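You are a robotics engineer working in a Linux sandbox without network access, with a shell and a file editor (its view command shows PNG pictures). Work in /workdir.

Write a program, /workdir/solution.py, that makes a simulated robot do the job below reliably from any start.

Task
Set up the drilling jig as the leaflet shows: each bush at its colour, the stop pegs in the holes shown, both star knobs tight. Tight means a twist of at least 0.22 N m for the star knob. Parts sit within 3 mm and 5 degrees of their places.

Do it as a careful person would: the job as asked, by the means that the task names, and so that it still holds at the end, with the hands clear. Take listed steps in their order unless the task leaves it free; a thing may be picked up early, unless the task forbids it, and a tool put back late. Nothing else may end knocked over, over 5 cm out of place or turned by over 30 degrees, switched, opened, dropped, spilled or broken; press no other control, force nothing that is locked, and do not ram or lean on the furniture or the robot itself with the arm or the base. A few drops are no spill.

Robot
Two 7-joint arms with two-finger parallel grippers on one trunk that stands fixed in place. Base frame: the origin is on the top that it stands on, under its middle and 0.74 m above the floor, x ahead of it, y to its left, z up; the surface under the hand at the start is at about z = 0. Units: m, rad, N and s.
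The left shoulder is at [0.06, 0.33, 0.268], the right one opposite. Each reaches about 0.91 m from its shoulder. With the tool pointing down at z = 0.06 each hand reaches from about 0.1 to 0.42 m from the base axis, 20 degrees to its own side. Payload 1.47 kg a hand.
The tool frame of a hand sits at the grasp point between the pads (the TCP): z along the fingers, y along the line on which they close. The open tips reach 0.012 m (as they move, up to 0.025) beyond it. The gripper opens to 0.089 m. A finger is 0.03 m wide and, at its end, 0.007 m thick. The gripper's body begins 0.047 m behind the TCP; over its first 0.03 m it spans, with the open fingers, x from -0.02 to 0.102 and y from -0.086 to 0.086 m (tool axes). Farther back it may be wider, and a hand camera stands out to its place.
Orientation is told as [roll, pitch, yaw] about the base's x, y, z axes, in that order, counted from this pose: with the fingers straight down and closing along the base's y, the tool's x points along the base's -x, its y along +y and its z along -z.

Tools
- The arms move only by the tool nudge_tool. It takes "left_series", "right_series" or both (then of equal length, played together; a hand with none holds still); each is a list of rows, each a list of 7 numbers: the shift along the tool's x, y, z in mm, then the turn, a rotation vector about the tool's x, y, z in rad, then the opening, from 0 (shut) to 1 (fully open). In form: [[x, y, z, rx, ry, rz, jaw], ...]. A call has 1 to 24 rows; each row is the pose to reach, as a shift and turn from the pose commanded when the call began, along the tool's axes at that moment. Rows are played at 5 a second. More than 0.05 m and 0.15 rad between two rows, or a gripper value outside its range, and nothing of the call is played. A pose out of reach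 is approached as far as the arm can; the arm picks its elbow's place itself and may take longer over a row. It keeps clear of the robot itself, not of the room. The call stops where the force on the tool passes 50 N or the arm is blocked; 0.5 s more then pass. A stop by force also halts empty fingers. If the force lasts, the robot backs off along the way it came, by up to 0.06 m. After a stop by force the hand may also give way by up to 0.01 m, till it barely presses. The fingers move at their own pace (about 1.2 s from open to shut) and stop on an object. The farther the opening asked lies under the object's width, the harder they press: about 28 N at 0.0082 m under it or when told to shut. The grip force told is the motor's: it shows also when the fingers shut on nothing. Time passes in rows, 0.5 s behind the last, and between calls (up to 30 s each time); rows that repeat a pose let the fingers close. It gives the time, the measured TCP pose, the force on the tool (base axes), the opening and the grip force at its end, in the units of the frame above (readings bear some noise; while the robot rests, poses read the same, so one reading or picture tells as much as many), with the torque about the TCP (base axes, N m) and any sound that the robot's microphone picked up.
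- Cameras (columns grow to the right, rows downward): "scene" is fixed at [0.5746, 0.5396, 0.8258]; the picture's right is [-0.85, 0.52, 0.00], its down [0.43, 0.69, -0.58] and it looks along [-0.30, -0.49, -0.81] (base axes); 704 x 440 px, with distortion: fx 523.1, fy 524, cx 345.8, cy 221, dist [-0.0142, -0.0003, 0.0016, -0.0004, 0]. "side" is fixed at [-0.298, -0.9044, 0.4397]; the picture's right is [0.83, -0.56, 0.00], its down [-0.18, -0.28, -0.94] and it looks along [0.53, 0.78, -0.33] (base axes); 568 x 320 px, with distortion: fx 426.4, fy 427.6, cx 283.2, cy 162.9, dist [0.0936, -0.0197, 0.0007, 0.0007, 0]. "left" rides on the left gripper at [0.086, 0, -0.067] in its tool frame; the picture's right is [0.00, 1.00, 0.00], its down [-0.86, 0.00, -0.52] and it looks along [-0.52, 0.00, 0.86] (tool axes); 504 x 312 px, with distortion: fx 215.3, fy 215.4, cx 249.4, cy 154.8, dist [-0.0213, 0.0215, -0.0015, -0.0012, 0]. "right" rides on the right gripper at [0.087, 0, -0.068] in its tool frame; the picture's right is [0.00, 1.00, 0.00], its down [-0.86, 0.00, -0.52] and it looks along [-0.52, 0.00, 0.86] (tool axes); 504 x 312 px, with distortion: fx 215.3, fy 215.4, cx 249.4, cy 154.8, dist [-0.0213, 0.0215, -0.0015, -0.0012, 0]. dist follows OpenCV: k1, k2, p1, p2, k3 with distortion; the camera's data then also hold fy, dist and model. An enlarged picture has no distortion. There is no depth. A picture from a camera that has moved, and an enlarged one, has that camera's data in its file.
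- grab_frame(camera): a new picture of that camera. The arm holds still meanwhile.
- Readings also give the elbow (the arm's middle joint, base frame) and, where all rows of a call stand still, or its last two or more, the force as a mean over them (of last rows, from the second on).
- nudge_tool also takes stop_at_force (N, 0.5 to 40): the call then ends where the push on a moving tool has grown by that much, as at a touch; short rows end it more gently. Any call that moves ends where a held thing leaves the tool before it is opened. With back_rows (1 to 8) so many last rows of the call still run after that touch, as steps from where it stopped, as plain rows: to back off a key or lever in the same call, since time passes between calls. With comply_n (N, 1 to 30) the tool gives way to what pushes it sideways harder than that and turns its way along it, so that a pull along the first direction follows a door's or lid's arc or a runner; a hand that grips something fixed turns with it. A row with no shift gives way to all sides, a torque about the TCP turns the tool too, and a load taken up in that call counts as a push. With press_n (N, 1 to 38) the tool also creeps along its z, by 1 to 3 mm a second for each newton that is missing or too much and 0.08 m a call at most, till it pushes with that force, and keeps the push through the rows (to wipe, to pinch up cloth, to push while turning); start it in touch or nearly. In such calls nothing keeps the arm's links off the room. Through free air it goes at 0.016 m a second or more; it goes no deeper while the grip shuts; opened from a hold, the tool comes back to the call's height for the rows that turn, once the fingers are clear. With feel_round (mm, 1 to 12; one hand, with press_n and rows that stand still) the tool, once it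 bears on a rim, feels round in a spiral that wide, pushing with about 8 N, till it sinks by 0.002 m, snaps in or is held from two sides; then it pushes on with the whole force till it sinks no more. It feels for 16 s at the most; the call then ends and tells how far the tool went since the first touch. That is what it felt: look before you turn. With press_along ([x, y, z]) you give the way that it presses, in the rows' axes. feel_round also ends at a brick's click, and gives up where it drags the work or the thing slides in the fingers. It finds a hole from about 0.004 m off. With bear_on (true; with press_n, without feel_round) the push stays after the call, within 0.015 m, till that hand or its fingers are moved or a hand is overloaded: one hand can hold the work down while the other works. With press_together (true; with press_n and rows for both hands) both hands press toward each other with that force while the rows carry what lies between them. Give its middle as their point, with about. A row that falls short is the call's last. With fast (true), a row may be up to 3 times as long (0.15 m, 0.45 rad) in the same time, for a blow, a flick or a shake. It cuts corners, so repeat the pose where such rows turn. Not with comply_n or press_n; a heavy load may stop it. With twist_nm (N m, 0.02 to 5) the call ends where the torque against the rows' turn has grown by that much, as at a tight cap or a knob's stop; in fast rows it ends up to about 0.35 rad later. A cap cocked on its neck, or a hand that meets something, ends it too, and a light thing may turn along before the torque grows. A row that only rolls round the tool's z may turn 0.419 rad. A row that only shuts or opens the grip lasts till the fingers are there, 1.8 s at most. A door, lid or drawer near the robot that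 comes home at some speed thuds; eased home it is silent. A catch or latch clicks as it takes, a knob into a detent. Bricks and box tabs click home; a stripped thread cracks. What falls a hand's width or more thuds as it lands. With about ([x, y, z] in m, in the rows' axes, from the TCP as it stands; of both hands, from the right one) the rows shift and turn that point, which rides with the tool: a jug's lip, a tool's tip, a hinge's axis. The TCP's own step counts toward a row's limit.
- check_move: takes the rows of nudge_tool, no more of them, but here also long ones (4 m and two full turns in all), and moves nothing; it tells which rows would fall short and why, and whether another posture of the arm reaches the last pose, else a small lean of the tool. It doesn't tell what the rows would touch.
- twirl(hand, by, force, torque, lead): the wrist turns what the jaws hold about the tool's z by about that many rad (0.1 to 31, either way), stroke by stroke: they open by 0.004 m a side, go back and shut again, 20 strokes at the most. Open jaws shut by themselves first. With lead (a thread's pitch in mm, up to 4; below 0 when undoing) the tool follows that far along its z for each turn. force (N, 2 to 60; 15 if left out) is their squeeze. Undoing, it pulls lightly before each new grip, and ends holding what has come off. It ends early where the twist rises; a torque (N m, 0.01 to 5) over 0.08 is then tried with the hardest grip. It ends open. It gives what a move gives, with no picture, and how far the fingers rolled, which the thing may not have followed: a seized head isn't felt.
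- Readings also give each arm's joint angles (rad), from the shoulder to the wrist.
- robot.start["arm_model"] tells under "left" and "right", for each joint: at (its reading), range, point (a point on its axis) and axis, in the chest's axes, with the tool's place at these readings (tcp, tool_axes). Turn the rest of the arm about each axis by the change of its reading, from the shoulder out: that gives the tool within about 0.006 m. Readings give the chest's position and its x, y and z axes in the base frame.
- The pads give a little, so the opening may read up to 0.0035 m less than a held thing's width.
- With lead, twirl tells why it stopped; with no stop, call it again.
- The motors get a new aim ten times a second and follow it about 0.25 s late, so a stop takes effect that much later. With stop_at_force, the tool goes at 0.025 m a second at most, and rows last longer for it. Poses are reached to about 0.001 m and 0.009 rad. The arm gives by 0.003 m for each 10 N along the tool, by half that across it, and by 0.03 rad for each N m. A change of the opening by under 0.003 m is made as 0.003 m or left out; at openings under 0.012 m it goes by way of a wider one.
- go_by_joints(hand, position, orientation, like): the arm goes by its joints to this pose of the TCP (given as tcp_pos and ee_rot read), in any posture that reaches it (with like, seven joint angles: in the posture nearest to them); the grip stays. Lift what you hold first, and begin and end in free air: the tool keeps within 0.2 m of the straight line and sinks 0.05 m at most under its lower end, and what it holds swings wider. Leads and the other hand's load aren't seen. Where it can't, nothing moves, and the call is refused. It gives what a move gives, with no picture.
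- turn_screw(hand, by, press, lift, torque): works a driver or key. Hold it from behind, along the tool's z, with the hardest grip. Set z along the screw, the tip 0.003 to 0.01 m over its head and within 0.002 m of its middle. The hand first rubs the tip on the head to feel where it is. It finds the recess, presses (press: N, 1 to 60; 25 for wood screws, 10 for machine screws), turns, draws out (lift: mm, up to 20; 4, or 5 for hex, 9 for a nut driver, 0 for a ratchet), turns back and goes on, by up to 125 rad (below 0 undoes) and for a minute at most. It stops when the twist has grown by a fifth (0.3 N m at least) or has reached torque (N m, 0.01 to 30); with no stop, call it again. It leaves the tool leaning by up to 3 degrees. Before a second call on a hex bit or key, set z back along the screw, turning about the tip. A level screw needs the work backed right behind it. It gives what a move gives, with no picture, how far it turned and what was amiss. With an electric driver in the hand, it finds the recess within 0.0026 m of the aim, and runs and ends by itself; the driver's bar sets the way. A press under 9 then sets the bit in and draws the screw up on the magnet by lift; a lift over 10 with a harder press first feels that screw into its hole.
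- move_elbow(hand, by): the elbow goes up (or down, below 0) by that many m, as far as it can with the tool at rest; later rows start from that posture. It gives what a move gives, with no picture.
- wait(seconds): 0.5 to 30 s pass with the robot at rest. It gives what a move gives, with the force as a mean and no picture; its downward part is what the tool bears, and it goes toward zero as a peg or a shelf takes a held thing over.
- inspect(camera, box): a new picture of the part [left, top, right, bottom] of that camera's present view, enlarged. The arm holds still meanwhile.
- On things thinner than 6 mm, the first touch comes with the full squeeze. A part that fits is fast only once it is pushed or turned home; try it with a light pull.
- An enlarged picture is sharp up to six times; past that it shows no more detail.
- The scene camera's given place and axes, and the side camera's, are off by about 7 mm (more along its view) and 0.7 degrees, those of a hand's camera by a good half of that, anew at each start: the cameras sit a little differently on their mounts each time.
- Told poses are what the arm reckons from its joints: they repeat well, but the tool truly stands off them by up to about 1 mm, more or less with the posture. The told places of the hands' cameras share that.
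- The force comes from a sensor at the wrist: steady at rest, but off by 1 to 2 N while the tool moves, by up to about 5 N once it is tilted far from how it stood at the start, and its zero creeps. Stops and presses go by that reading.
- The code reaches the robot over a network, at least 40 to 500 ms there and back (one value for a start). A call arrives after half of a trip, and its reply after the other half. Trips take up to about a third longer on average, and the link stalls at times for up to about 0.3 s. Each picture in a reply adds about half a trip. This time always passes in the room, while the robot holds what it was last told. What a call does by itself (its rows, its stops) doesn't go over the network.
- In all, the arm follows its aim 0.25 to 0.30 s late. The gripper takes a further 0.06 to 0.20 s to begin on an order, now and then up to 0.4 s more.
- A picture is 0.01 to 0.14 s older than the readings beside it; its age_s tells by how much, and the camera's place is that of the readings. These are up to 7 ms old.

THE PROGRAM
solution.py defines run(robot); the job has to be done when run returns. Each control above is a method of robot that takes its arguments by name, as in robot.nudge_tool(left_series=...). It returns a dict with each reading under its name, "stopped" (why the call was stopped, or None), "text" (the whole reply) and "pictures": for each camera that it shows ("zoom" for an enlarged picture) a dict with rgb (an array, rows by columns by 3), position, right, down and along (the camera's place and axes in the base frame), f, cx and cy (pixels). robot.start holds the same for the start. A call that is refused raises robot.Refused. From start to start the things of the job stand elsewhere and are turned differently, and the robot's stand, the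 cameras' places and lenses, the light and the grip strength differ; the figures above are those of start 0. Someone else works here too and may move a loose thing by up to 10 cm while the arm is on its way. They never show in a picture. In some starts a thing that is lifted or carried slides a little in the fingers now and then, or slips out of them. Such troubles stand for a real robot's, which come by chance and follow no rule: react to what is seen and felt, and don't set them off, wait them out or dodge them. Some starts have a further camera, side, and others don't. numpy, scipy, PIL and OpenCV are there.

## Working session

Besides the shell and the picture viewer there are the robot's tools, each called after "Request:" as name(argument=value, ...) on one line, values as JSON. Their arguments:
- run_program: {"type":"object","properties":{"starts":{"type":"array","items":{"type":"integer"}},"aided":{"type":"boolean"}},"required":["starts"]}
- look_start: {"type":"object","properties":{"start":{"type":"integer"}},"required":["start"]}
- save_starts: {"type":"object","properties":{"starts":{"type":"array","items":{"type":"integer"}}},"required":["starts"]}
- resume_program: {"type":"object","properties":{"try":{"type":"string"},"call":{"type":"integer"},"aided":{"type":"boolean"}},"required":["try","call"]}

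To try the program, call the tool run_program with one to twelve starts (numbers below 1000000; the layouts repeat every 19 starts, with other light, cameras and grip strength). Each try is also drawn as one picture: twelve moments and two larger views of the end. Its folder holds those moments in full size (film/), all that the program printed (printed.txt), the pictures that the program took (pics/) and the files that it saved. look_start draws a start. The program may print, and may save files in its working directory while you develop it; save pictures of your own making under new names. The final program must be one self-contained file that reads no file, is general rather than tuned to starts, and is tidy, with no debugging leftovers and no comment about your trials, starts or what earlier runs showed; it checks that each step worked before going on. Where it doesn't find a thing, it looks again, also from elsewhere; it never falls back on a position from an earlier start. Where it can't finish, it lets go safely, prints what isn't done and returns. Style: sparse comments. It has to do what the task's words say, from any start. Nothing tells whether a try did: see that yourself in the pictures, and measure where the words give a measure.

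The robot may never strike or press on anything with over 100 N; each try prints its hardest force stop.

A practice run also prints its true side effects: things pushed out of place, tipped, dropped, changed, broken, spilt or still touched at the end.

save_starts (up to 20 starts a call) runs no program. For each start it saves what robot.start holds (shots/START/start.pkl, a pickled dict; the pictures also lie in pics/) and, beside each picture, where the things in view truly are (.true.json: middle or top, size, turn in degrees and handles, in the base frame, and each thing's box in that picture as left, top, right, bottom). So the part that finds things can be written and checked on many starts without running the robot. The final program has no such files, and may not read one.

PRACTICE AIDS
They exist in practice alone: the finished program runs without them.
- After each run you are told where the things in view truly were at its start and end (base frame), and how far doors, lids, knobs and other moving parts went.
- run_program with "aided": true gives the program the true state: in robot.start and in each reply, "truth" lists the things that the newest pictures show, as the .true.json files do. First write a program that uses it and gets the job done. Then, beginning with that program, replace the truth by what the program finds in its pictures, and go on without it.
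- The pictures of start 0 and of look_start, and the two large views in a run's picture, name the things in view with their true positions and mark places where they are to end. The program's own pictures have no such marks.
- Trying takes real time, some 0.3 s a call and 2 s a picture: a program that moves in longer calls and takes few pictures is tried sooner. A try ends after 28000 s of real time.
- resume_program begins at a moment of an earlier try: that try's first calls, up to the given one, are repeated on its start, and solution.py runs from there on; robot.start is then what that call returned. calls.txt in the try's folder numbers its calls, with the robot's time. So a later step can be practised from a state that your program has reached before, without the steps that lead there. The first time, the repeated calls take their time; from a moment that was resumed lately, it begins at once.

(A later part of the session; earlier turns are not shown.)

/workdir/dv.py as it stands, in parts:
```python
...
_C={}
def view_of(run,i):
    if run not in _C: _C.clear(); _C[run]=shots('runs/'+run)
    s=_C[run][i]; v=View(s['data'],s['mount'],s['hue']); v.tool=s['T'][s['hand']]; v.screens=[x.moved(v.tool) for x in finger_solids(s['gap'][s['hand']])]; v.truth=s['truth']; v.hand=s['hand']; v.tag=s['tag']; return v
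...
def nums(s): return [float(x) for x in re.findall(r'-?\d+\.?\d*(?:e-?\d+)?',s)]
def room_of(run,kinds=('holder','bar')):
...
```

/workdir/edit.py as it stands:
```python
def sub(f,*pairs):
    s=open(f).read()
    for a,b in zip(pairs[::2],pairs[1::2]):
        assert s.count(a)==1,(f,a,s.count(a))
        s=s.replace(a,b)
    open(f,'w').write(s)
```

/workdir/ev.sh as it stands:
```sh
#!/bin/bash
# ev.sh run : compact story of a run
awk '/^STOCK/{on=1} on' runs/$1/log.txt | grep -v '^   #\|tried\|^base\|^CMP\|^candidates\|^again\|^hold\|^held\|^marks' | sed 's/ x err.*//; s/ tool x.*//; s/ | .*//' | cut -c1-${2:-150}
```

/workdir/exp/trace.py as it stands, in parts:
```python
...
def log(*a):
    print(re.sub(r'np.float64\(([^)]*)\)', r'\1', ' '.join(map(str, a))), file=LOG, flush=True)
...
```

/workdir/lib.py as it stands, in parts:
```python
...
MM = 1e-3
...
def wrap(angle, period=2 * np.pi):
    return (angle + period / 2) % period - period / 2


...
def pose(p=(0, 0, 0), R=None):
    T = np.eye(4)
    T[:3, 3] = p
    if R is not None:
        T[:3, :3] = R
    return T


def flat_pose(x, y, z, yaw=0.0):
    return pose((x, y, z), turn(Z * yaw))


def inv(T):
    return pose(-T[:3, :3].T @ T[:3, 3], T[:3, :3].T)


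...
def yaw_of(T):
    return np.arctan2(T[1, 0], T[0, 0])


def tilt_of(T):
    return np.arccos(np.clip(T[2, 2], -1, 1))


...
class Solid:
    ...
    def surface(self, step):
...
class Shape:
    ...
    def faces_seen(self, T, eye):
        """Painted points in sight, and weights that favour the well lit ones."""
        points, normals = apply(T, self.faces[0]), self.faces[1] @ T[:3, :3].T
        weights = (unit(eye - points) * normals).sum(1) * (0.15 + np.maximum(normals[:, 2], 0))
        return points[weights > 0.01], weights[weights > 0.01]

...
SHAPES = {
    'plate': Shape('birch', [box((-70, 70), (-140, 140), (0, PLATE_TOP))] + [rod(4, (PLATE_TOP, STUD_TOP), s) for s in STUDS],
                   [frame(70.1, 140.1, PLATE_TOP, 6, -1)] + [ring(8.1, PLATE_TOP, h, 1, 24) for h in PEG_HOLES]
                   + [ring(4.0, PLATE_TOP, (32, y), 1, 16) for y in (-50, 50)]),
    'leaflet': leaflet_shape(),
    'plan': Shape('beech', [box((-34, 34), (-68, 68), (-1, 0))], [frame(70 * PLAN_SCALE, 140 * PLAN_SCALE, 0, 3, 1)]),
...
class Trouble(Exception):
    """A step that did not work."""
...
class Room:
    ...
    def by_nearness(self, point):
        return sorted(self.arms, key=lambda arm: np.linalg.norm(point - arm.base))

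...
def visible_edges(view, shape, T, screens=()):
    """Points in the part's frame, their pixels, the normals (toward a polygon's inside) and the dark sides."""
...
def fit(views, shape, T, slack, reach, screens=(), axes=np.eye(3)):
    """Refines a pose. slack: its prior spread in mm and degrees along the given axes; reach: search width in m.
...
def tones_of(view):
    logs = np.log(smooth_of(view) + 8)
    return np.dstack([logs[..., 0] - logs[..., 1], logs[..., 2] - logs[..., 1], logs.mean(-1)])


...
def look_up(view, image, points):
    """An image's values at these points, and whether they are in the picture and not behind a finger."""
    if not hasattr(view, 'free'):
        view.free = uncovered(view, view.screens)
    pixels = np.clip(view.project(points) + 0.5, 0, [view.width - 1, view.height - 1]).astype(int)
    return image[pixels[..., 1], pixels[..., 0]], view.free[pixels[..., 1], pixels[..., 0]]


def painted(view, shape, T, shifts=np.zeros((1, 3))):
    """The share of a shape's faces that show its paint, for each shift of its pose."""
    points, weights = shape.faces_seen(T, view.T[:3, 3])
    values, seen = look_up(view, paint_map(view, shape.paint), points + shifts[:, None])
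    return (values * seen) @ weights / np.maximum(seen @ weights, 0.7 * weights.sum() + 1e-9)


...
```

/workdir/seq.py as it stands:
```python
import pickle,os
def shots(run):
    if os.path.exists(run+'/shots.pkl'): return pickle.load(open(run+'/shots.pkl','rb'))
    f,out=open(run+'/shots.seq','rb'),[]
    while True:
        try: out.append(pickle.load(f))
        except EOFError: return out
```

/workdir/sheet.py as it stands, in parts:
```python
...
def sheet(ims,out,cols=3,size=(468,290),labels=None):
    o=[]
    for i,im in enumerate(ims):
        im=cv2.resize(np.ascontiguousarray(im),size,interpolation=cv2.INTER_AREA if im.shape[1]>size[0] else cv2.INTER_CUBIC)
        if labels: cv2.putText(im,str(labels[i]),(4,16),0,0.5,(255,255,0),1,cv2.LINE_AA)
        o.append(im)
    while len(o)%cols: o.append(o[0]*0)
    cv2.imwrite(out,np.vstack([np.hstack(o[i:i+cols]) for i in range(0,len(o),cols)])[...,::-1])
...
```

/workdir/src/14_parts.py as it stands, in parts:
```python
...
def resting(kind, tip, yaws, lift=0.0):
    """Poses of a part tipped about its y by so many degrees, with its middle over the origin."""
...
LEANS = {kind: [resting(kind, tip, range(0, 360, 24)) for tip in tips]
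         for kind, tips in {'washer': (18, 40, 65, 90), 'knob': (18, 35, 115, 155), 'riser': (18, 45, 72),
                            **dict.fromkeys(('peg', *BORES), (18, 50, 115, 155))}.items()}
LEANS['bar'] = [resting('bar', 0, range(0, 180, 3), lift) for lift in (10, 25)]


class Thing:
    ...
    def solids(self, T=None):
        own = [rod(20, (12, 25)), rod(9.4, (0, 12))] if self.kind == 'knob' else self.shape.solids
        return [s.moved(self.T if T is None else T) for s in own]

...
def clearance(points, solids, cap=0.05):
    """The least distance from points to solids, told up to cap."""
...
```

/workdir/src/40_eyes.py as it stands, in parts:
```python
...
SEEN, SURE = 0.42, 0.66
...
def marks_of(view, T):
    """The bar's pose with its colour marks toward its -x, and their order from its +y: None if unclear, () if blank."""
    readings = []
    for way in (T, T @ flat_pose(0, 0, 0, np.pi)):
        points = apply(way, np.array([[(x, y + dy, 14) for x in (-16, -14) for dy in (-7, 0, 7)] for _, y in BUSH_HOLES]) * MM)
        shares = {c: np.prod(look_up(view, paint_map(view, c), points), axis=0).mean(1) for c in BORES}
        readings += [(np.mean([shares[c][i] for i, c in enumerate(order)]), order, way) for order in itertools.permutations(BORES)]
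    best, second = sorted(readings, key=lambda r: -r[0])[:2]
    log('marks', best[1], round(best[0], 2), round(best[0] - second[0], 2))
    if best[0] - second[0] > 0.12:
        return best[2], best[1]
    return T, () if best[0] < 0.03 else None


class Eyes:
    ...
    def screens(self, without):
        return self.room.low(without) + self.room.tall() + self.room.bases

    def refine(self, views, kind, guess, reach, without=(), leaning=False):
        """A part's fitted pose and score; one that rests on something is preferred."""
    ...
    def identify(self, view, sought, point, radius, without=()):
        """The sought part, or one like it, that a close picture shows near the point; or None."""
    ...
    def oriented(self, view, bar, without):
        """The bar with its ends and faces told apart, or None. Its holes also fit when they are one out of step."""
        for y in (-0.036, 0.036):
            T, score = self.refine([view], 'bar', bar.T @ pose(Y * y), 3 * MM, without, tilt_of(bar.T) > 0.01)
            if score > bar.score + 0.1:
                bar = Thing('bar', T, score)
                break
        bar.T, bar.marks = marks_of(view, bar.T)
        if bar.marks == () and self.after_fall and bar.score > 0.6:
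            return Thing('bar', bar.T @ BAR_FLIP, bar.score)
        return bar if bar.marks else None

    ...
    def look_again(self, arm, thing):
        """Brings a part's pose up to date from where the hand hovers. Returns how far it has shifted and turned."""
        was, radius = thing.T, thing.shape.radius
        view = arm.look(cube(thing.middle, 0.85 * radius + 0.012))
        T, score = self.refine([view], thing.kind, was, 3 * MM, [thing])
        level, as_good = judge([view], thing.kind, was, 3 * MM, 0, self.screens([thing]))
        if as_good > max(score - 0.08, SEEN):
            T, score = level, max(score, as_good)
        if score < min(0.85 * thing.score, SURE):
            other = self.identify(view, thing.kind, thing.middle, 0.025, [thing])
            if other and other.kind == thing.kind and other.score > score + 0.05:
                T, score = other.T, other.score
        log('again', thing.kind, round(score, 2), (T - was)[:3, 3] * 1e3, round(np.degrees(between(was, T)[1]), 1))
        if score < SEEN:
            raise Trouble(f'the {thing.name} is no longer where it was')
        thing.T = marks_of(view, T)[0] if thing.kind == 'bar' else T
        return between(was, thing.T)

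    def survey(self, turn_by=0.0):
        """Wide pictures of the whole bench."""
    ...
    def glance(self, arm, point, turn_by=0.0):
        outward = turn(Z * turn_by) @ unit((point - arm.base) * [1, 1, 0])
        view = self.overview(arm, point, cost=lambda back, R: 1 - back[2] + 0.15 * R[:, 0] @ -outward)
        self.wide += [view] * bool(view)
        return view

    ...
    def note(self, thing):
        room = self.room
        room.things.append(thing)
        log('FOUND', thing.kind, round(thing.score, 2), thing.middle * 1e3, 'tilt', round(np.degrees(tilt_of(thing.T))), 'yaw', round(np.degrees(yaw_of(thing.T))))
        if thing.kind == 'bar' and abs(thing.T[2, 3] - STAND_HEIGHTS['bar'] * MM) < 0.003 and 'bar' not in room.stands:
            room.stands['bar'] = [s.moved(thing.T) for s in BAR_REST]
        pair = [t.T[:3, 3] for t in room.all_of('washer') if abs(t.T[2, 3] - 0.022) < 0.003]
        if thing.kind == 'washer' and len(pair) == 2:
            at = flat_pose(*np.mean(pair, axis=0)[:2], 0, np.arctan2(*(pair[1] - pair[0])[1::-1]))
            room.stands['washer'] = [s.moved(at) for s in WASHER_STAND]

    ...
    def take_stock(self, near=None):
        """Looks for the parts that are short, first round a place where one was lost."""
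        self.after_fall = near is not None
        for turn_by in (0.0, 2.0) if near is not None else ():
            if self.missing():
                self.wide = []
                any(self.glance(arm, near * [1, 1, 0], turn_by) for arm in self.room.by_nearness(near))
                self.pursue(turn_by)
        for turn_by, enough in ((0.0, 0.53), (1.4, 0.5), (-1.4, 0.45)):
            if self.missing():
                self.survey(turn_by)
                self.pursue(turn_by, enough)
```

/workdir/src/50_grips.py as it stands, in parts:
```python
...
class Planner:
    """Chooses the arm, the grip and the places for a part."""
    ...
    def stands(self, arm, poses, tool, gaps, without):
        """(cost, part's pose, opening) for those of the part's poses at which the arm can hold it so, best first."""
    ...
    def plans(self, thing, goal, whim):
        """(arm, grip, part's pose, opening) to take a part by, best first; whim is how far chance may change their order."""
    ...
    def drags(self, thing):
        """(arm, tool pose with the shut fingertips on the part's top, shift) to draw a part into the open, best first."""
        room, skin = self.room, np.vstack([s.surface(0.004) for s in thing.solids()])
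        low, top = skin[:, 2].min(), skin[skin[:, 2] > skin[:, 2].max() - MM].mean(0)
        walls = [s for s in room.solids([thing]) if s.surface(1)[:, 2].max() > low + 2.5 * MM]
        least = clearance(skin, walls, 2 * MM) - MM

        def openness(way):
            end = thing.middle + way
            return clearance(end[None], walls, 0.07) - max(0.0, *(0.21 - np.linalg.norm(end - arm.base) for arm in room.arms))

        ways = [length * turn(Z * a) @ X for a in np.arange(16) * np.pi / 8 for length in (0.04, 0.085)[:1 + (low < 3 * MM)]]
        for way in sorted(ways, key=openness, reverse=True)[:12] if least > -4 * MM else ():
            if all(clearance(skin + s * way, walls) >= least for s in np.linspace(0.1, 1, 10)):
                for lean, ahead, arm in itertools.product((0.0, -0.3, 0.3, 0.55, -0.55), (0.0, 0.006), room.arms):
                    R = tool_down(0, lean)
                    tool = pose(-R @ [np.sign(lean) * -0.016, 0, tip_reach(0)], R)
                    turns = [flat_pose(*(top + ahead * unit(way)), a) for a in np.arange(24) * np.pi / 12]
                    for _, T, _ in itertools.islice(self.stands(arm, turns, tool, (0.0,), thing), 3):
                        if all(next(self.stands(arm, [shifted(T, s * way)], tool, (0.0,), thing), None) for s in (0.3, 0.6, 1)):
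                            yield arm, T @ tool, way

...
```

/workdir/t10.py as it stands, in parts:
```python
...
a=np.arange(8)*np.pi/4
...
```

```bash
cd /workdir && cat dv.py sheet.py && grep -n "picture \(76\|85\|92\|99\|106\) \|^again\|TROUBLE\|FOUND riser\|DROPPED" runs/026_start213/log.txt | head -60; python3 sheet.py runs/026_start213 "[76,85,92,106]" 2 504
```

```text
from lib import *
import lib,sys
from seq import shots
from sheet import sheet
np.set_printoptions(precision=2,suppress=True,legacy='1.25',linewidth=200)
lib.log=lambda *a:None
_C={}
def view_of(run,i):
    if run not in _C: _C.clear(); _C[run]=shots('runs/'+run)
    s=_C[run][i]; v=View(s['data'],s['mount'],s['hue']); v.tool=s['T'][s['hand']]; v.screens=[x.moved(v.tool) for x in finger_solids(s['gap'][s['hand']])]; v.truth=s['truth']; v.hand=s['hand']; v.tag=s['tag']; return v
def overlay(v,shape,T,k=3,screens=(),pad=25):
    p,px,n,d=visible_edges(v,shape,T,screens)
    c=v.project(apply(T,shape.hull)); lo=np.maximum(c.min(0)-pad,0).astype(int); hi=np.minimum(c.max(0)+pad,[v.width,v.height]).astype(int)
    im=cv2.resize(np.ascontiguousarray(v.rgb[lo[1]:hi[1],lo[0]:hi[0]]),None,fx=k,fy=k,interpolation=cv2.INTER_CUBIC)
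    im=np.clip(255*(im/255.)**0.6,0,255).astype(np.uint8)
    for q in px: cv2.circle(im,tuple(((q-lo+0.5)*k).astype(int).tolist()),1,(0,255,255),-1)
    return im
import re,types,pickle
TNAMES = {'pinned fence': ('fence', 18.5), 'riser block': ('riser', 15), 'guide bar': ('bar', 7), 'wide washer': ('washer', 1.25), 'star knob': ('knob', 12.5), 'brass stop peg': ('peg', 16), 'bush holder': ('holder', 11), **{c + ' drill bush': (c, 13.25) for c in BORES}}
def nums(s): return [float(x) for x in re.findall(r'-?\d+\.?\d*(?:e-?\d+)?',s)]
def room_of(run,kinds=('holder','bar')):
    L=open(f'runs/{run}/log.txt').read().split('\n')
    room=Room(types.SimpleNamespace(start=pickle.load(open('shots/8/start.pkl','rb')))); E=Eyes(room)
    n=nums([l for l in L if l.startswith('calibrated')][-1]); room.plate=Thing('plate',flat_pose(n[7]*MM,n[8]*MM,0,np.radians(n[10]))); room.things.append(room.plate)
    for a in room.arms: a.plate=room.plate.T
    n=nums([l for l in L if l.startswith('leaflet')][-1]); room.leaflet=flat_pose(*n[:3],np.radians(n[3]+90))@pose((-.0965,0,0))
    for l in L:
        if l.startswith('STOCK'): break
        if l.startswith('FOUND') and (kinds is None or l.split()[1] in kinds):
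            k=l.split()[1]; n=nums(l)
            if n[4]<5: E.note(Thing(k,flat_pose(n[1]*MM,n[2]*MM,n[3]*MM-SHAPES[k].middle[2],np.radians(n[5])),n[0]))
    return room,E
import sys,pickle,cv2,numpy as np
def sheet(ims,out,cols=3,size=(468,290),labels=None):
    o=[]
    for i,im in enumerate(ims):
        im=cv2.resize(np.ascontiguousarray(im),size,interpolation=cv2.INTER_AREA if im.shape[1]>size[0] else cv2.INTER_CUBIC)
        if labels: cv2.putText(im,str(labels[i]),(4,16),0,0.5,(255,255,0),1,cv2.LINE_AA)
        o.append(im)
    while len(o)%cols: o.append(o[0]*0)
    cv2.imwrite(out,np.vstack([np.hstack(o[i:i+cols]) for i in range(0,len(o),cols)])[...,::-1])
if __name__=='__main__':
    from seq import shots; S=shots(sys.argv[1])
    idx=eval(sys.argv[2]); cols=int(sys.argv[3]) if len(sys.argv)>3 else 3
    w=int(sys.argv[4]) if len(sys.argv)>4 else 468
    sheet([S[i]['data']['rgb'] for i in idx],'tmp/a.png',cols,(w,int(w*312/504)),[f"{i} {S[i]['tag']}" for i in idx]); print(len(S))
194:FOUND riser 0.83 [138.646  50.604  15.   ] tilt 0 yaw 20
199:FOUND riser 0.9 [298.527 441.652  15.   ] tilt 0 yaw 74
301:again fence 0.89 [-1.023  0.171 -0.006] 0.7
311:DROPPED fence from [ 228.979 -458.153  171.014] [ 0.298  0.955 -0.   ]
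312:TROUBLE dropped for practice
340:again fence 1.1 [-1.017 -0.507  0.   ] 0.2
397:again riser 0.66 [-0.164  0.129  0.   ] 0.1
441:again riser 0.57 [-0.18  0.21  0.  ] 0.0
452:DROPPED riser from [353.942  35.981 169.701] [ 0.136 -0.991 -0.   ]
453:TROUBLE dropped for practice
513:FOUND riser 0.71 [329.265  35.389  33.   ] tilt 0 yaw 46
519:   #271 r picture 76 pick.look_again zoom 2.0
530:again riser 0.07 [ 0.977 -0.306  0.   ] 0.1
531:TROUBLE the riser block is no longer where it was
604:FOUND riser 0.69 [329.274  35.511  33.   ] tilt 0 yaw 46
610:   #303 r picture 85 pick.look_again zoom 2.0
619:again riser 0.09 [ 0.917 -0.543  0.   ] 0.4
620:TROUBLE the riser block is no longer where it was
674:FOUND riser 0.69 [329.244  35.474  33.   ] tilt 0 yaw 46
679:   #329 l picture 92 pick.look_again zoom 2.0
686:again riser 0.21 [0.379 0.102 0.   ] 0.2
687:TROUBLE the riser block is no longer where it was
737:FOUND riser 0.7 [329.218  35.599  33.   ] tilt 0 yaw 46
743:   #356 r picture 99 pick.look_again zoom 2.0
752:again riser 0.1 [ 1.008 -0.664  0.   ] 0.3
753:TROUBLE the riser block is no longer where it was
806:FOUND riser 0.69 [329.272  35.504  33.   ] tilt 0 yaw 46
812:   #383 r picture 106 pick.look_again zoom 2.0
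821:again riser 0.58 [ 0.94  -0.098  0.   ] 0.4
861:again bar 0.86 [ 0.43  -0.266  0.   ] 0.2
872:DROPPED bar from [423.608 255.023 151.154] [-0.274 -0.962 -0.   ]
873:TROUBLE dropped for practice
895:again bar 0.88 [-0.411  0.06   0.   ] 0.1
934:again washer 0.85 [0.002 0.029 0.   ] 0.0
944:DROPPED washer from [310.676 232.505 162.38 ] [ 0.553 -0.833 -0.   ]
945:TROUBLE dropped for practice
992:again washer 0.92 [0.061 0.083 0.   ] 0.0
1028:again washer 0.81 [0.342 0.271 0.   ] 0.0
1036:DROPPED low washer 19
1037:TROUBLE dropped for practice
1067:again washer 0.85 [-0.125 -0.063  0.   ] 0.0
1107:again knob 0.74 [-0.717  0.486  0.   ] 0.6
1145:again knob 0.83 [-0.615  0.004  0.   ] 0.1
1183:again red 0.89 [-0.423  0.051  0.   ] 0.0
1255:again yellow 0.79 [-0.229  0.076  0.   ] 0.0
1329:again green 0.78 [-0.093 -0.799  0.   ] 0.0
1339:DROPPED green from [ 381.44  -119.838  160.359] [-0.109  0.994 -0.   ]
1340:TROUBLE dropped for practice
1401:TROUBLE no grip on the green bush can be reached
1439:TROUBLE no grip on the green bush can be reached
1487:TROUBLE the green bush had to be drawn into the open
1519:TROUBLE no grip on the green bush can be reached
1556:TROUBLE no grip on the green bush can be reached
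1603:TROUBLE the green bush had to be drawn into the open
1645:again green 0.55 [ 0.118 -1.65  -0.292] 0.9
1671:again green 0.78 [0.831 0.357 0.   ] 0.0
1746:again blue 0.79 [-0.066  1.764  0.   ] 0.0
1828:again peg 0.77 [-0.212  0.504  0.   ] 0.0
1893:again peg 0.74 [0.158 0.088 0.   ] 0.0
1901:DROPPED low peg 10
217
```

View /workdir/tmp/a.png

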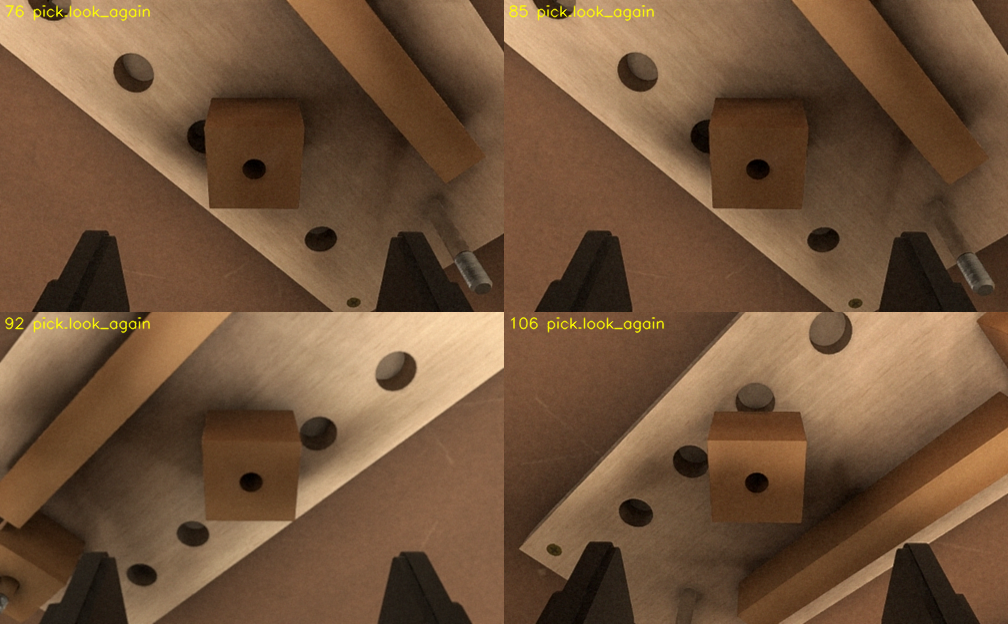

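```bash
cd /workdir && cat > t47.py <<'E'
from dv import *
run='026_start213'
T=flat_pose(.329265,.035389,.018,np.radians(46))
for i in (76,85,92,99,106):
    v=view_of(run,i)
    Tf,e=fit([v],SHAPES['riser'],T,(3,3,0,0,0,5),3*MM)
    pts,w=SHAPES['riser'].faces_seen(Tf,v.T[:3,3])
    t=tones_of(v)-np.r_[v.hue,0]; lv=t[...,2][np.linalg.norm(t[...,:2],axis=-1)<0.035]
    print(i,round(e,2),painted(v,SHAPES['riser'],Tf),look_up(v,t,pts)[0].T@w/w.sum(),np.median(lv),len(lv))
E
python3 t47.py; grep -h "^again" runs/02[0-6]_*/log.txt | awk '{print $2,$3}' | sort -k1,1 -k2,2n | awk '{k=$1; n[k]++; if(n[k]<=12) s[k]=s[k]" "$2} END{for(k in n) print k,n[k],s[k]}'
```

```text
76 0.82 [0.] [ 0.07 -0.16  3.92] 4.476136922836304 40516
85 0.83 [0.01] [ 0.08 -0.14  3.91] 4.4773852825164795 40614
92 0.83 [0.04] [ 0.06 -0.15  4.13] 4.565652847290039 43051
99 0.9 [0.01] [ 0.07 -0.16  4.06] 4.5872673988342285 40703
106 0.89 [0.28] [ 0.05 -0.15  4.17] 4.418605327606201 32801
fence 66  0.61 0.63 0.63 0.67 0.7 0.72 0.72 0.73 0.75 0.79 0.8 0.81
washer 115  0.0 0.12 0.12 0.3 0.43 0.52 0.55 0.6 0.61 0.64 0.66 0.68
red 54  0.41 0.59 0.59 0.64 0.64 0.65 0.66 0.66 0.67 0.69 0.75 0.77
yellow 41  0.69 0.76 0.76 0.77 0.79 0.79 0.8 0.8 0.8 0.81 0.81 0.82
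riser 158  0.0 0.07 0.09 0.1 0.21 0.36 0.36 0.45 0.46 0.47 0.54 0.55
knob 137  0.0 0.58 0.6 0.63 0.68 0.68 0.68 0.69 0.69 0.7 0.7 0.7
peg 98  0.55 0.63 0.65 0.68 0.68 0.68 0.69 0.71 0.71 0.71 0.72 0.72
green 51  0.46 0.49 0.5 0.55 0.58 0.59 0.59 0.61 0.63 0.65 0.74 0.75
blue 45  0.57 0.58 0.63 0.68 0.68 0.77 0.78 0.78 0.79 0.79 0.79 0.79
bar 63  0.64 0.66 0.68 0.68 0.7 0.75 0.81 0.83 0.86 0.86 0.86 0.87
```

```bash
cd /workdir && cp -r src src_ctx9 && ./ev.sh 026_start199 170 | sed -n 1,60p; cat t43.py t46.py; python3 sheet.py runs/026_start199 "[48,49]" 2 504
```

```text
STOCK [(-42, 80), (-42, -40)] []
STEP fence (32, 0, 5) 0
plans fence 16 0.18 r g0.00 lean0.00 gap32 r0.316 tw1.2
DROPPED fence from [322.713 -71.699 170.384] [-0.205  0.979 -0.   ]
TROUBLE dropped for practice
STEP fence (32, 0, 5) 1
FOUND fence 0.6 [380.029 -68.591   9.646] tilt 90 yaw 94
      truth [([376.0, -70.0, 18.0], 128)]
plans fence 0 
TROUBLE no grip on the fence can be reached
STEP fence (32, 0, 5) 2
FOUND fence 0.61 [379.778 -69.671   9.   ] tilt 90 yaw 94
      truth [([376.0, -70.0, 18.0], 128)]
plans fence 0 
TROUBLE no grip on the fence can be reached
STEP fence (32, 0, 5) 3
   !! refused go_by_joints go_by_joints was refused: it found no way there; nothing moved
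FOUND holder 0.9 [ 322.549 -204.868   11.   ] tilt 0 yaw 0
      truth [([322.0, -205.0, 11.0], 0)]
FOUND bar 0.72 [298.284 326.585  27.   ] tilt 0 yaw 10
      truth [([290.0, 363.0, 27.0], 0)]
FOUND knob 0.88 [ 218.623 -121.401   18.5  ] tilt 0 yaw 34
      truth [([219.0, -121.0, 13.0], 0), ([158.0, -244.0, 13.0], 0)]
FOUND washer 0.92 [155.7   368.335  23.25 ] tilt 0 yaw 0
      truth [([155.0, 368.0, 23.0], 0), ([169.0, 322.0, 23.0], 0)]
FOUND washer 0.93 [169.36  321.968  23.25 ] tilt 0 yaw 0
      truth [([155.0, 368.0, 23.0], 0), ([169.0, 322.0, 23.0], 0)]
FOUND riser 0.86 [109.362  73.341  15.   ] tilt 0 yaw 4
      truth [([109.0, 74.0, 15.0], 0), ([135.0, 247.0, 15.0], 0)]
FOUND riser 0.8 [135.869 245.665  15.   ] tilt 0 yaw 54
      truth [([109.0, 74.0, 15.0], 0), ([135.0, 247.0, 15.0], 0)]
FOUND red 0.91 [ 297.842 -184.956   28.7  ] tilt 0 yaw 0
      truth [([298.0, -185.0, 22.0], 0)]
FOUND yellow 0.88 [350.551 -10.521  20.2  ] tilt 0 yaw 0
      truth [([350.0, -11.0, 13.0], 0)]
FOUND green 0.84 [ 493.536 -221.597   20.2  ] tilt 0 yaw 0
      truth [([493.0, -222.0, 13.0], 0)]
FOUND blue 0.93 [ 475.996 -149.452   20.2  ] tilt 0 yaw 0
      truth [([476.0, -150.0, 13.0], 0)]
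FOUND knob 0.79 [ 158.603 -243.702   18.5  ] tilt 0 yaw 59
      truth [([219.0, -121.0, 13.0], 0), ([158.0, -244.0, 13.0], 0)]
FOUND peg 0.89 [ 159.205 -289.22    22.95 ] tilt 0 yaw 0
      truth [([159.0, -290.0, 16.0], 0), ([240.0, -198.0, 16.0], 0)]
FOUND peg 0.78 [ 240.608 -197.212   22.95 ] tilt 0 yaw 0
      truth [([159.0, -290.0, 16.0], 0), ([240.0, -198.0, 16.0], 0)]
   !! refused go_by_joints go_by_joints was refused: it found no way there; nothing moved
RESULT FAILED fence a fence was not found
STEP riser (10, 100, 18.0) 0
plans riser 10 1.46 l g0.90 lean0.45 gap50 r0.119 tw0.2
DROPPED riser from [124.068 241.331 148.633] [ 0.958 -0.285 -0.   ]
TROUBLE dropped for practice
STEP riser (10, 100, 18.0) 1
FOUND riser 0.64 [142.267 250.909  18.   ] tilt 90 yaw 116
      truth [([109.0, 74.0, 15.0], 0), ([141.0, 251.0, 18.0], 90)]
plans riser 3 4.85 l g0.45 lean1.90 gap44 r0.136 tw-0.3
meeting 0.62 [ 0.051  0.092 -0.094] [ 0.543 -0.131 -0.463]
>> probe riser [-0.265  0.465  0.8  ] depth 54.2
>> in riser [-0.365  0.465  0.8  ] 0.8
>> seen riser 0.84 0.28 [-0.169  0.117  0.064] 0.9 -0.2
RESULT ok riser
from dv import *
import time
D=pickle.load(open('tmp/fences.pkl','rb')); last=None
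if len(sys.argv)>1: lib.log=print
for o in D:
    if o['score']<0.6 or not o['s']['tag'].endswith(('examine','again')) and o['tilt']<100: continue
    if o['tilt']==0 and o['i']>37: continue
    if len(sys.argv)>1 and (o['run'],o['i'])!=(sys.argv[1],int(sys.argv[2])): continue
    if o['run']!=last:
        try: room,E=room_of(o['run']); last=o['run']
        except Exception as e: print(o['run'],e); continue
    s=o['s']; v=View(s['data'],s['mount'],s['hue']); v.tool=s['T'][s['hand']]; v.screens=[x.moved(v.tool) for x in finger_solids(s['gap'][s['hand']])]
    m=apply(o['T'],SHAPES['fence'].middle); t=time.time()
    th=E.identify(v,'fence',m+[.003,-.002,0],0.028)
    if th is None: print(o['run'],o['i'],o['tilt'],'NONE'); continue
    d=np.linalg.norm(th.middle-m)*1e3; a=np.degrees(np.arccos(np.clip(th.T[:3,2]@o['T'][:3,2],-1,1)))
    print(o['run'],o['i'],o['tilt'],'BAD' if d>2.5 or a>6 else 'ok ',round(th.score,2),(th.middle-m)*1e3,round(a,1),round(time.time()-t,1),flush=True)
from dv import *
import time
room,E=room_of('026_start207',None); P=Planner(room)
room.things=[t for t in room.things if t.kind not in ('bar','fence','riser')]
th=Thing('bar',flat_pose(.4828,.3130,0,np.radians(5))); room.things.append(th)
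print('leaflet',room.leaflet[:3,3],np.degrees(yaw_of(room.leaflet)))
for grip in GRIPS['bar'][:30]:
  for arm in room.arms[:1]:
    at=th.T@grip.T
    parts={'card':room.card(),'fix':room.fixtures(),'low':room.low([th])}
    print(round(grip.cost,2),grip.T[:3,3]*1e3,round(lean_of(grip.T),2),'tw',round(arm.polar(at)[5],1),{k:round(hand_room(at,0.046,v)*1e3,1) for k,v in parts.items()},room.posture(arm,at) is not None, 'tip',round(apply(at,finger_points(46))[:,2].min()*1e3,1))
print(len(GRIPS['bar']))
932
```

View /workdir/tmp/a.png

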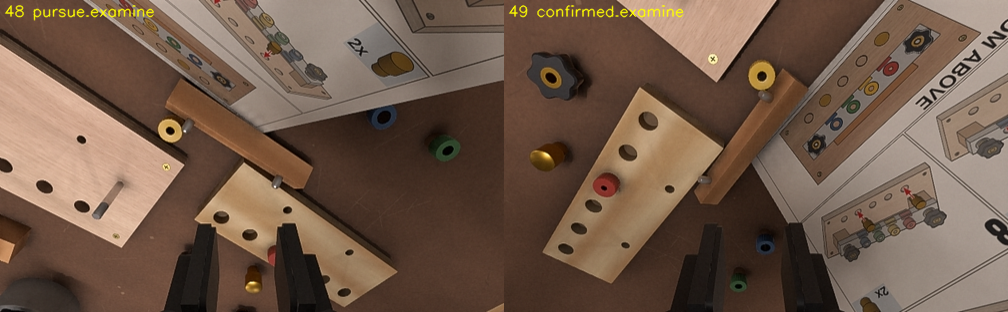

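```bash
cd /workdir && grep -n "FOUND bar" -B32 runs/026_start199/log.txt | grep -v "go_by\|nudge" | sed -n '25,80p' | cut -c1-170; echo; for r in runs/02[0-6]_*; do grep -H "^CMP BAD" $r/log.txt; done | head -20
```

```text
1239-      tried fence 0.46 0.42 [386.588 -65.893  26.548] 1
1240-      tried fence 0.44 0.61 [386.654 -68.989  27.484] 3
1241-      tried fence 0.4 0.67 [379.875 -68.851   9.72 ] 90
1243-   #632 r picture 222 pursue.examine zoom 1.3
1244-      tried fence 0.27 0.28 [ 301.392 -175.993   47.331] 1
1245-      tried fence 0.24 0.31 [ 292.78  -178.411   25.173] 0
1246-      tried fence 0.23 0.29 [ 290.948 -158.094   16.11 ] 90
1247-      tried fence 0.22 0.26 [ 296.867 -178.103   31.   ] 90
1248-      tried fence 0.21 0.26 [ 294.869 -178.772   25.454] 1
1250-   #634 r picture 223 glance.overview zoom 1.0
1251-candidates holder [(0.57, [323.0, -206.0, 11.0]), (0.27, [323.0, -286.0, 11.0])]
1253-   #637 r picture 224 pursue.examine zoom 1.3
1254-      tried holder 0.67 0.9 [ 322.549 -204.868   11.   ] 0
1255-FOUND holder 0.9 [ 322.549 -204.868   11.   ] tilt 0 yaw 0
1256-      truth [([322.0, -205.0, 11.0], 0)]
1257-candidates bar [(0.21, [323.0, 258.0, 27.0])]
1260-   #640 l picture 225 pursue.examine zoom 1.1
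1261-      tried bar 0.44 0.54 [309.101 288.372  35.195] 0
1262-      tried bar 0.4 0.6 [304.625 291.118  27.   ] 0
1263-      tried bar 0.43 0.53 [314.755 285.036  44.764] 4
1264-      tried bar 0.43 0.55 [306.186 290.089  30.154] 2
1265-marks ('yellow', 'green', 'blue', 'red') 0.72 0.24
1266:FOUND bar 0.72 [298.284 326.585  27.   ] tilt 0 yaw 10
--
1979-RESULT ok riser
1980-STEP bar (10, 0, 48) 0
1981-plans bar 12 0.03 l g0.00 lean0.00 gap52 r0.238 tw-1.4 | 0.28 l g0.00 lean0.00 gap52 r0.238 tw1.8 | 0.43 l g0.40 lean0.00 gap52 r0.238 tw-1.4
1984-   #971 l picture 322 pick.look_again zoom 1.0
1985-again bar 0.7 [-0.046 -0.017  0.   ] 0.2
1986-marks ('yellow', 'green', 'blue', 'red') 0.72 0.24
1989-   #974 l picture 323 pick.note_hold zoom 1.0
1990-hold bar 0.72 0.76 [ 0.227 -0.    -0.007] [-0.134  0.371 -0.022]
1994-DROPPED low bar 60
1995-TROUBLE dropped for practice
1996-   #978 l wait 0.9s t=2007.1 0 {'seconds': 0.7} p [298.3 326.2 145. ] F [-0.9  0.3  0.1] gap 26.5 
2000-   #983 r wait 0.9s t=2016.3 0 {'seconds': 0.7} p [ 200.  -330.1  560. ] F [-1.3  0.2 -0.6] gap 66.5 
2002-STEP bar (10, 0, 48) 1
2004-   #986 l picture 324 glance.overview zoom 1.0
2005-candidates bar [(0.7, [283.0, 410.0, 19.0]), (0.39, [267.0, 490.0, 7.0]), (0.21, [259.0, 722.0, 27.0])]
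2007-   #988 l picture 325 pursue.examine zoom 1.3
2008-      tried bar 0.79 0.8 [285.394 411.528  27.   ] 0
2009-      tried bar 0.72 0.69 [287.645 410.668  31.818] 0
2010-marks ('red', 'yellow', 'green', 'blue') 0.95 0.47
2011:FOUND bar 0.8 [285.394 411.528  27.   ] tilt 0 yaw 14

runs/020_start132/log.txt:CMP BAD fence 0.88 [-1.865  1.966  3.257] 0 6
runs/021_start139/log.txt:CMP BAD knob 0.83 [416.708 344.048   3.48 ] 0 93
runs/021_start143/log.txt:CMP BAD knob 0.69 [293.023 463.602   3.655] 0 94
runs/022_start168/log.txt:CMP BAD peg 0.77 [ 2.06  -0.565  4.503] 0 0
runs/022_start169/log.txt:CMP BAD fence 0.76 [12.653  1.886  0.025] 90 90
runs/024_start172/log.txt:CMP BAD fence 0.65 [12.116  2.939  0.117] 90 90
runs/024_start176/log.txt:CMP BAD fence 0.66 [ 3.025 -0.288  2.118] 6 2
```

```bash
cd /workdir && grep -h "^marks" runs/0[12]*/log.txt | awk '{print $(NF-1), $NF}' | sort -n | uniq -c | awk '{printf "%s/%s x%s  ", $2,$3,$1}' | cut -c1-2500; echo; python3 sheet.py runs/026_start199 "[225,322]" 2 504; cat t44.py
```

```text
'blue')/0.0 x6  'blue')/0.1503 x1  'blue')/0.156 x1  'blue')/0.3882 x1  'blue')/0.4243 x1  'blue')/0.4297 x1  'blue')/0.4397 x1  'blue')/0.4429 x1  'blue')/0.4453 x1  'blue')/0.4487 x1  'blue')/0.4492 x1  'blue')/0.4595 x1  'blue')/0.46 x1  'blue')/0.4634 x1  'blue')/0.4653 x1  'blue')/0.4656 x1  'blue')/0.4663 x1  'blue')/0.4683 x1  'blue')/0.469 x4  'blue')/0.4692 x1  'blue')/0.4697 x1  'blue')/0.4707 x1  'blue')/0.4712 x2  'blue')/0.4717 x1  'blue')/0.4722 x1  'blue')/0.4724 x1  'blue')/0.4731 x3  'blue')/0.4736 x1  'blue')/0.4739 x1  'blue')/0.4744 x1  'blue')/0.475 x4  'blue')/0.4756 x3  'blue')/0.4763 x1  'blue')/0.4766 x2  'blue')/0.477 x3  'blue')/0.4773 x1  'blue')/0.4775 x1  'blue')/0.4778 x1  'blue')/0.478 x1  'blue')/0.4783 x1  'blue')/0.4785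 x1  'blue')/0.4788 x1  'blue')/0.479 x4  'blue')/0.4792 x1  'blue')/1.526e-05 x1  'green')/0.0 x11  'green')/3.05e-05 x1  'green')/3.8e-06 x4  'red')/0.0001221 x1  'red')/0.000763 x1  'red')/3.8e-06 x1  'red')/7.6e-06 x2  'yellow')/0.0 x10  'yellow')/0.0001984 x1  'yellow')/3.8e-06 x1  0.0/0.0 x1  0.01/0.0 x3  0.64/0.16 x1  0.72/0.24 x2  0.84/0.36 x1  0.92/0.44 x1  0.94/0.46 x1  0.95/0.47 x8  0.95/0.48 x2  0.96/0.48 x38  

932
from dv import *
import dv,time
for run,idx in (('025_start191',[82,83,85,94,95,96]),('025_start207',[70,71,73,82,83,93]),('025_start199',None),('025_start192',None)):
    room,E=room_of(run,None); view_of(run,0); S=dv._C[run]
    L=open(f'runs/{run}/log.txt').read().split('\n')
    if idx is None:
        on=False; idx=[]
        for l in L:
            if l.startswith('STEP'): on=l.startswith('STEP bar') and not l.endswith(' 0')
            if on and 'picture' in l and 'examine' in l: idx.append(int(l.split()[3]))
    room.things=[t for t in room.things if t.kind not in ('bar','fence','riser')]; E.after_fall=True
    for i in idx:
        v=view_of(run,i); tr=[x for x in v.truth if x['name']=='guide bar']
        k=[n for n,l in enumerate(L) if f'picture {i} ' in l][0]; n=nums(L[k+1].split('bar')[1]); p=np.array(n[2:5])*MM
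        t0=time.time(); t=E.identify(v,'bar',p,0.032)
        print(run,i,'none' if t is None else (round(t.score,2),t.middle*1e3,round(np.degrees(tilt_of(t.T)),1),round(np.degrees(yaw_of(t.T)))),'truth',[(np.array(x['centre'])*1e3,x['tilt'],x['yaw']) for x in tr],round(time.time()-t0,1))
        if t and i==idx[0]:
            room.things.append(t); P=Planner(room); lib.log=print; t0=time.time(); pp=P.plans(t,room.plate.T@pose((.01,0,.048)),0); print(time.time()-t0); lib.log=lambda *a:None; room.things.pop()
```

View /workdir/tmp/a.png

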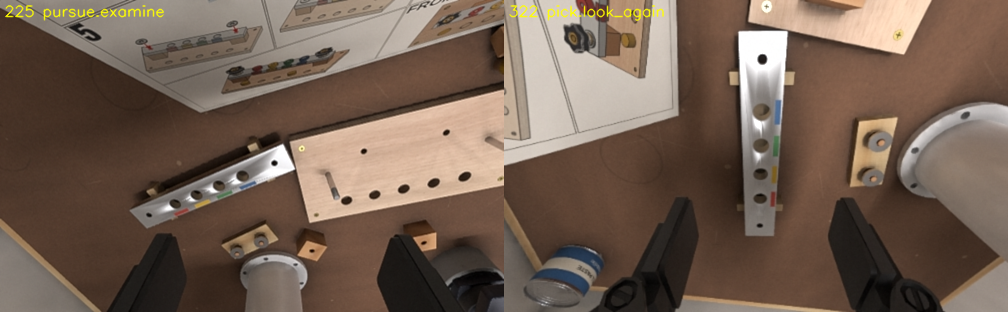

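```bash
cd /workdir && cat > ed.py <<'E'
from edit import sub
sub('src/14_parts.py',
"""LEANS['bar'] = [resting('bar', 0, range(0, 180, 3), lift) for lift in (10, 25)]
""",
"""LEANS['bar'] = [resting('bar', 0, range(0, 180, 3), lift) for lift in (10, 25)]
LEANS['fence'] = [resting('fence', tip, range(0, 360, 6), 2) for tip in (30, 60, 120, 150)]
""")
sub('src/40_eyes.py',
"""    if best[0] - second[0] > 0.12:
        return best[2], best[1]
    return T, () if best[0] < 0.03 else None
""",
"""    return best[2] if best[0] - second[0] > 0.12 else T, best[1] if best[0] > 0.78 else () if best[0] < 0.03 else None
""",
"""        for y in (-0.036, 0.036):
            T, score = self.refine([view], 'bar', bar.T @ pose(Y * y), 3 * MM, without, tilt_of(bar.T) > 0.01)
            if score > bar.score + 0.1:
                bar = Thing('bar', T, score)
                break
""",
"""        T, score = max((self.refine([view], 'bar', bar.T @ pose(Y * y), 3 * MM, without, tilt_of(bar.T) > 0.01)
                        for y in (-0.072, -0.036, 0.036, 0.072)), key=lambda f: f[1])
        if score > bar.score + 0.07:
            bar = Thing('bar', T, score)
""",
"Its holes also fit when they are one out of step.", "Its holes also fit when they are out of step.",
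"""        if score < SEEN:
            raise Trouble(f'the {thing.name} is no longer where it was')
""",
"""        if score < SEEN:
            # In the hand's shadow the paint may not show.
            T, edges = fit([view], thing.shape, was, (2, 2, 0, 0, 0, 2), 3 * MM, self.screens([thing]))
            if edges < 0.7:
                raise Trouble(f'the {thing.name} is no longer where it was')
""",
"""        room.things.append(thing)
        log('FOUND',""",
"""        room.things.append(thing)
        body = thing.solids()[0].surface(0.005)
        room.stands = {kind: solids for kind, solids in room.stands.items() if clearance(body, solids) > -5 * MM}
        log('FOUND',""",
"""                any(self.glance(arm, near * [1, 1, 0], turn_by) for arm in self.room.by_nearness(near))
""",
"""                any(self.glance(arm, near * [1, 1, 0] - short * X, turn_by) for short in (0, 0.1) for arm in self.room.by_nearness(near))
""")
sub('src/50_grips.py',
"""        low, top = skin[:, 2].min(), skin[skin[:, 2] > skin[:, 2].max() - MM].mean(0)
""",
"""        back = thing.solids()[0].surface(0.004) if thing.kind == 'fence' else skin
        low, top = skin[:, 2].min(), back[back[:, 2] > back[:, 2].max() - MM].mean(0)
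""")
E
python3 ed.py && ./mk exp/trace.py && cat > t48.py <<'E'
from dv import *
import time
run='026_start199'
room,E=room_of(run,None); room.things=[t for t in room.things if t.kind not in ('bar','fence')]; E.after_fall=True
lib.log=print
t=E.identify(view_of(run,225),'bar',np.array([.323,.258,.027]),0.032); print(t and (t.score,t.middle*1e3,t.marks))
for i in (48,49):
    t0=time.time(); v=view_of(run,i)
    t=E.identify(v,'fence',np.array([.38,-.069,.012]),0.028); print(t and (t.score,t.middle*1e3,np.degrees(tilt_of(t.T))),time.time()-t0,[x for x in v.truth if 'fence' in x['name']])
room.things.append(t); P=Planner(room); t0=time.time(); P.plans(t,room.plate.T@pose((.032,0,.005)),0); print(time.time()-t0)
print([(a.side,at[:3,3]*1e3,w*1e3) for a,at,w in itertools.islice(P.drags(t),3)],time.time()-t0)
E
python3 t48.py
```

```text
2339 solution.py
      tried bar 0.44 0.54 [309.1  288.37  35.17] 0
      tried bar 0.38 0.6 [304.61 291.1   27.  ] 0
      tried bar 0.44 0.53 [314.75 285.04  44.77] 4
      tried bar 0.42 0.55 [306.17 290.1   30.14] 2
marks ('red', 'yellow', 'green', 'blue') 0.96 0.48
(0.9153077754549114, array([291.87, 362.  ,  27.  ]), ('red', 'yellow', 'green', 'blue'))
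      tried fence 0.45 0.55 [384.28 -68.65  14.54] 90
      tried fence 0.44 0.38 [390.13 -66.31  25.62] 1
      tried fence 0.43 0.43 [384.52 -69.27  26.95] 3
      tried fence 0.41 0.55 [380.04 -68.43   9.  ] 90
      tried fence 0.31 0.34 [389.41 -66.53  25.24] 0
      tried fence 0.47 0.89 [381.6  -68.87  16.  ] 124
      tried fence 0.45 0.52 [379.88 -68.82  18.49] 31
      tried fence 0.45 0.47 [379.28 -69.26  18.8 ] 115
      tried fence 0.43 0.93 [381.   -68.75  13.11] 131
      tried fence 0.43 0.52 [379.42 -68.78  17.26] 31
      tried fence 0.42 0.59 [381.13 -68.71  13.75] 55
(0.8148774400304617, array([381.  , -68.75,  13.11]), 131.0534267350191) 1.7914369106292725 [{'name': 'pinned fence', 'centre': [0.376, -0.07, 0.018], 'size': [0.15, 0.018, 0.037], 'yaw': -86.0, 'tilt': 128, 'foot_top_z': [0.0, 0.037]}]
      tried fence 0.4 0.31 [370.04 -65.32  26.69] 1
      tried fence 0.4 0.54 [382.31 -69.34   9.  ] 90
      tried fence 0.39 0.52 [382.31 -69.36   9.  ] 90
      tried fence 0.37 0.32 [369.97 -65.37  26.48] 1
      tried fence 0.35 0.37 [374.6  -65.01  26.11] 0
      tried fence 0.31 0.33 [373.59 -69.82  26.66] 3
      tried fence 0.39 0.64 [380.7  -68.92  13.79] 120
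      tried fence 0.39 0.76 [381.35 -69.01  13.06] 130
      tried fence 0.38 0.76 [381.4  -68.99  13.09] 129
      tried fence 0.37 0.73 [380.48 -69.06  15.04] 25
      tried fence 0.36 0.75 [381.12 -68.87  14.01] 130
      tried fence 0.36 0.73 [380.23 -69.03  16.11] 25
(0.6715615318495494, array([381.35, -69.01,  13.06]), 129.67616218919585) 1.8487112522125244 [{'name': 'pinned fence', 'centre': [0.376, -0.07, 0.018], 'size': [0.15, 0.018, 0.037], 'yaw': -86.0, 'tilt': 128, 'foot_top_z': [0.0, 0.037]}]
plans fence 8 6.18 l g1.98 lean2.88 gap32 r0.481 tw-0.6 | 6.18 l g1.98 lean2.88 gap32 r0.481 tw-0.6 | 6.28 r g1.98 lean2.88 gap32 r0.415 tw-2.3
0.563173770904541
[] 0.5675816535949707
```

```bash
cd /workdir && cat > t49.py <<'E'
from dv import *
import dv
ims=[];lab=[]
for run in ('026_start207','026_start213','026_start210','026_start218','024_start188','024_start176'):
    room,E=room_of(run,()); view_of(run,0); S=dv._C[run]
    L=open(f'runs/{run}/log.txt').read().split('\n')
    P=room.plate.T; bar=Thing('bar',P@pose((.01,0,.048))); fence=Thing('fence',P@pose((.032,0,.005))); room.things+=[bar,fence]
    step=None
    for l in L:
        if l.startswith('STEP'): step=l
        if step and step.startswith('STEP washer') and 'picture' in l and 'find_in_seat' in l:
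            i=int(l.split()[3]); v=view_of(run,i); n=nums(step); seat=P@pose((.01,n[1]*MM,.018))
            fits=[fit([v],SHAPES['riser'],seat@flat_pose(0,0,0,y),(.5,.5,.3,0,0,8),3*MM,room.low()) for y in np.radians((0,-18,18,-36,36))]
            tr=[x['yaw'] for x in v.truth or [] if 'riser' in x['name'] and np.linalg.norm(np.array(x['centre'][:2])-seat[:2,3])<.01]
            print(run,i,[(round(s,2),round(np.degrees(yaw_of(inv(seat)@T)),1)) for T,s in fits],[round(wrap(y-np.degrees(yaw_of(P)),90),1) for y in tr],len(visible_edges(v,SHAPES['riser'],seat,room.low())[0]))
            ims.append(v.rgb); lab.append(f'{run} {i}')
sheet(ims[:9],'tmp/a.png',3,(420,260),lab)
E
python3 t49.py
```

```text
026_start213 122 [(0.34, -0.9), (0.26, -11.6), (0.1, 16.5), (0.08, -36.9), (0.09, 38.0)] [0.0] 12
026_start213 123 [(0.55, -0.3), (0.34, -12.3), (0.08, 16.3), (0.09, -33.1), (0.11, 36.8)] [0.0] 17
026_start213 130 [(0.26, -1.3), (0.18, -15.4), (0.17, 15.9), (0.09, -36.5), (0.07, 35.1)] [0.0] 14
026_start213 139 [(0.6, -0.6), (0.15, -18.4), (0.12, 17.8), (0.15, -36.6), (0.14, 35.6)] [0.0] 17
026_start210 107 [(0.36, -0.4), (0.15, -18.5), (0.19, 17.7), (0.08, -37.7), (0.12, 36.9)] [-2.0] 12
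026_start210 116 [(0.77, 0.0), (0.06, -18.1), (0.27, 17.1), (0.1, -35.6), (0.13, 34.9)] [-0.0] 20
026_start218 75 [(0.29, -2.6), (0.05, -16.2), (0.1, 15.8), (0.07, -34.5), (0.11, 35.5)] [] 14
026_start218 76 [(0.36, -3.4), (0.33, -17.9), (0.22, 16.1), (0.19, -38.0), (0.18, 36.5)] [] 17
026_start218 93 [(0.2, 1.4), (0.07, -15.6), (0.18, 15.4), (0.11, -36.5), (0.17, 34.5)] [0.0] 5
026_start218 121 [(0.2, 0.8), (0.17, -15.2), (0.14, 13.6), (0.08, -34.3), (0.14, 34.8)] [0.0] 9
024_start188 75 [(0.55, 1.1), (0.03, -18.1), (0.05, 16.3), (0.03, -36.8), (0.07, 38.7)] [-0.0] 12
024_start188 80 [(0.61, 0.7), (0.2, -15.3), (0.11, 16.0), (0.12, -35.5), (0.17, 34.0)] [-0.0] 17
024_start176 71 [(0.55, -0.0), (0.16, -16.3), (0.09, 20.0), (0.13, -35.6), (0.09, 38.7)] [-1.0] 12
024_start176 76 [(0.77, 0.6), (0.18, -16.4), (0.18, 15.5), (0.1, -36.2), (0.11, 30.3)] [0.0] 17
```

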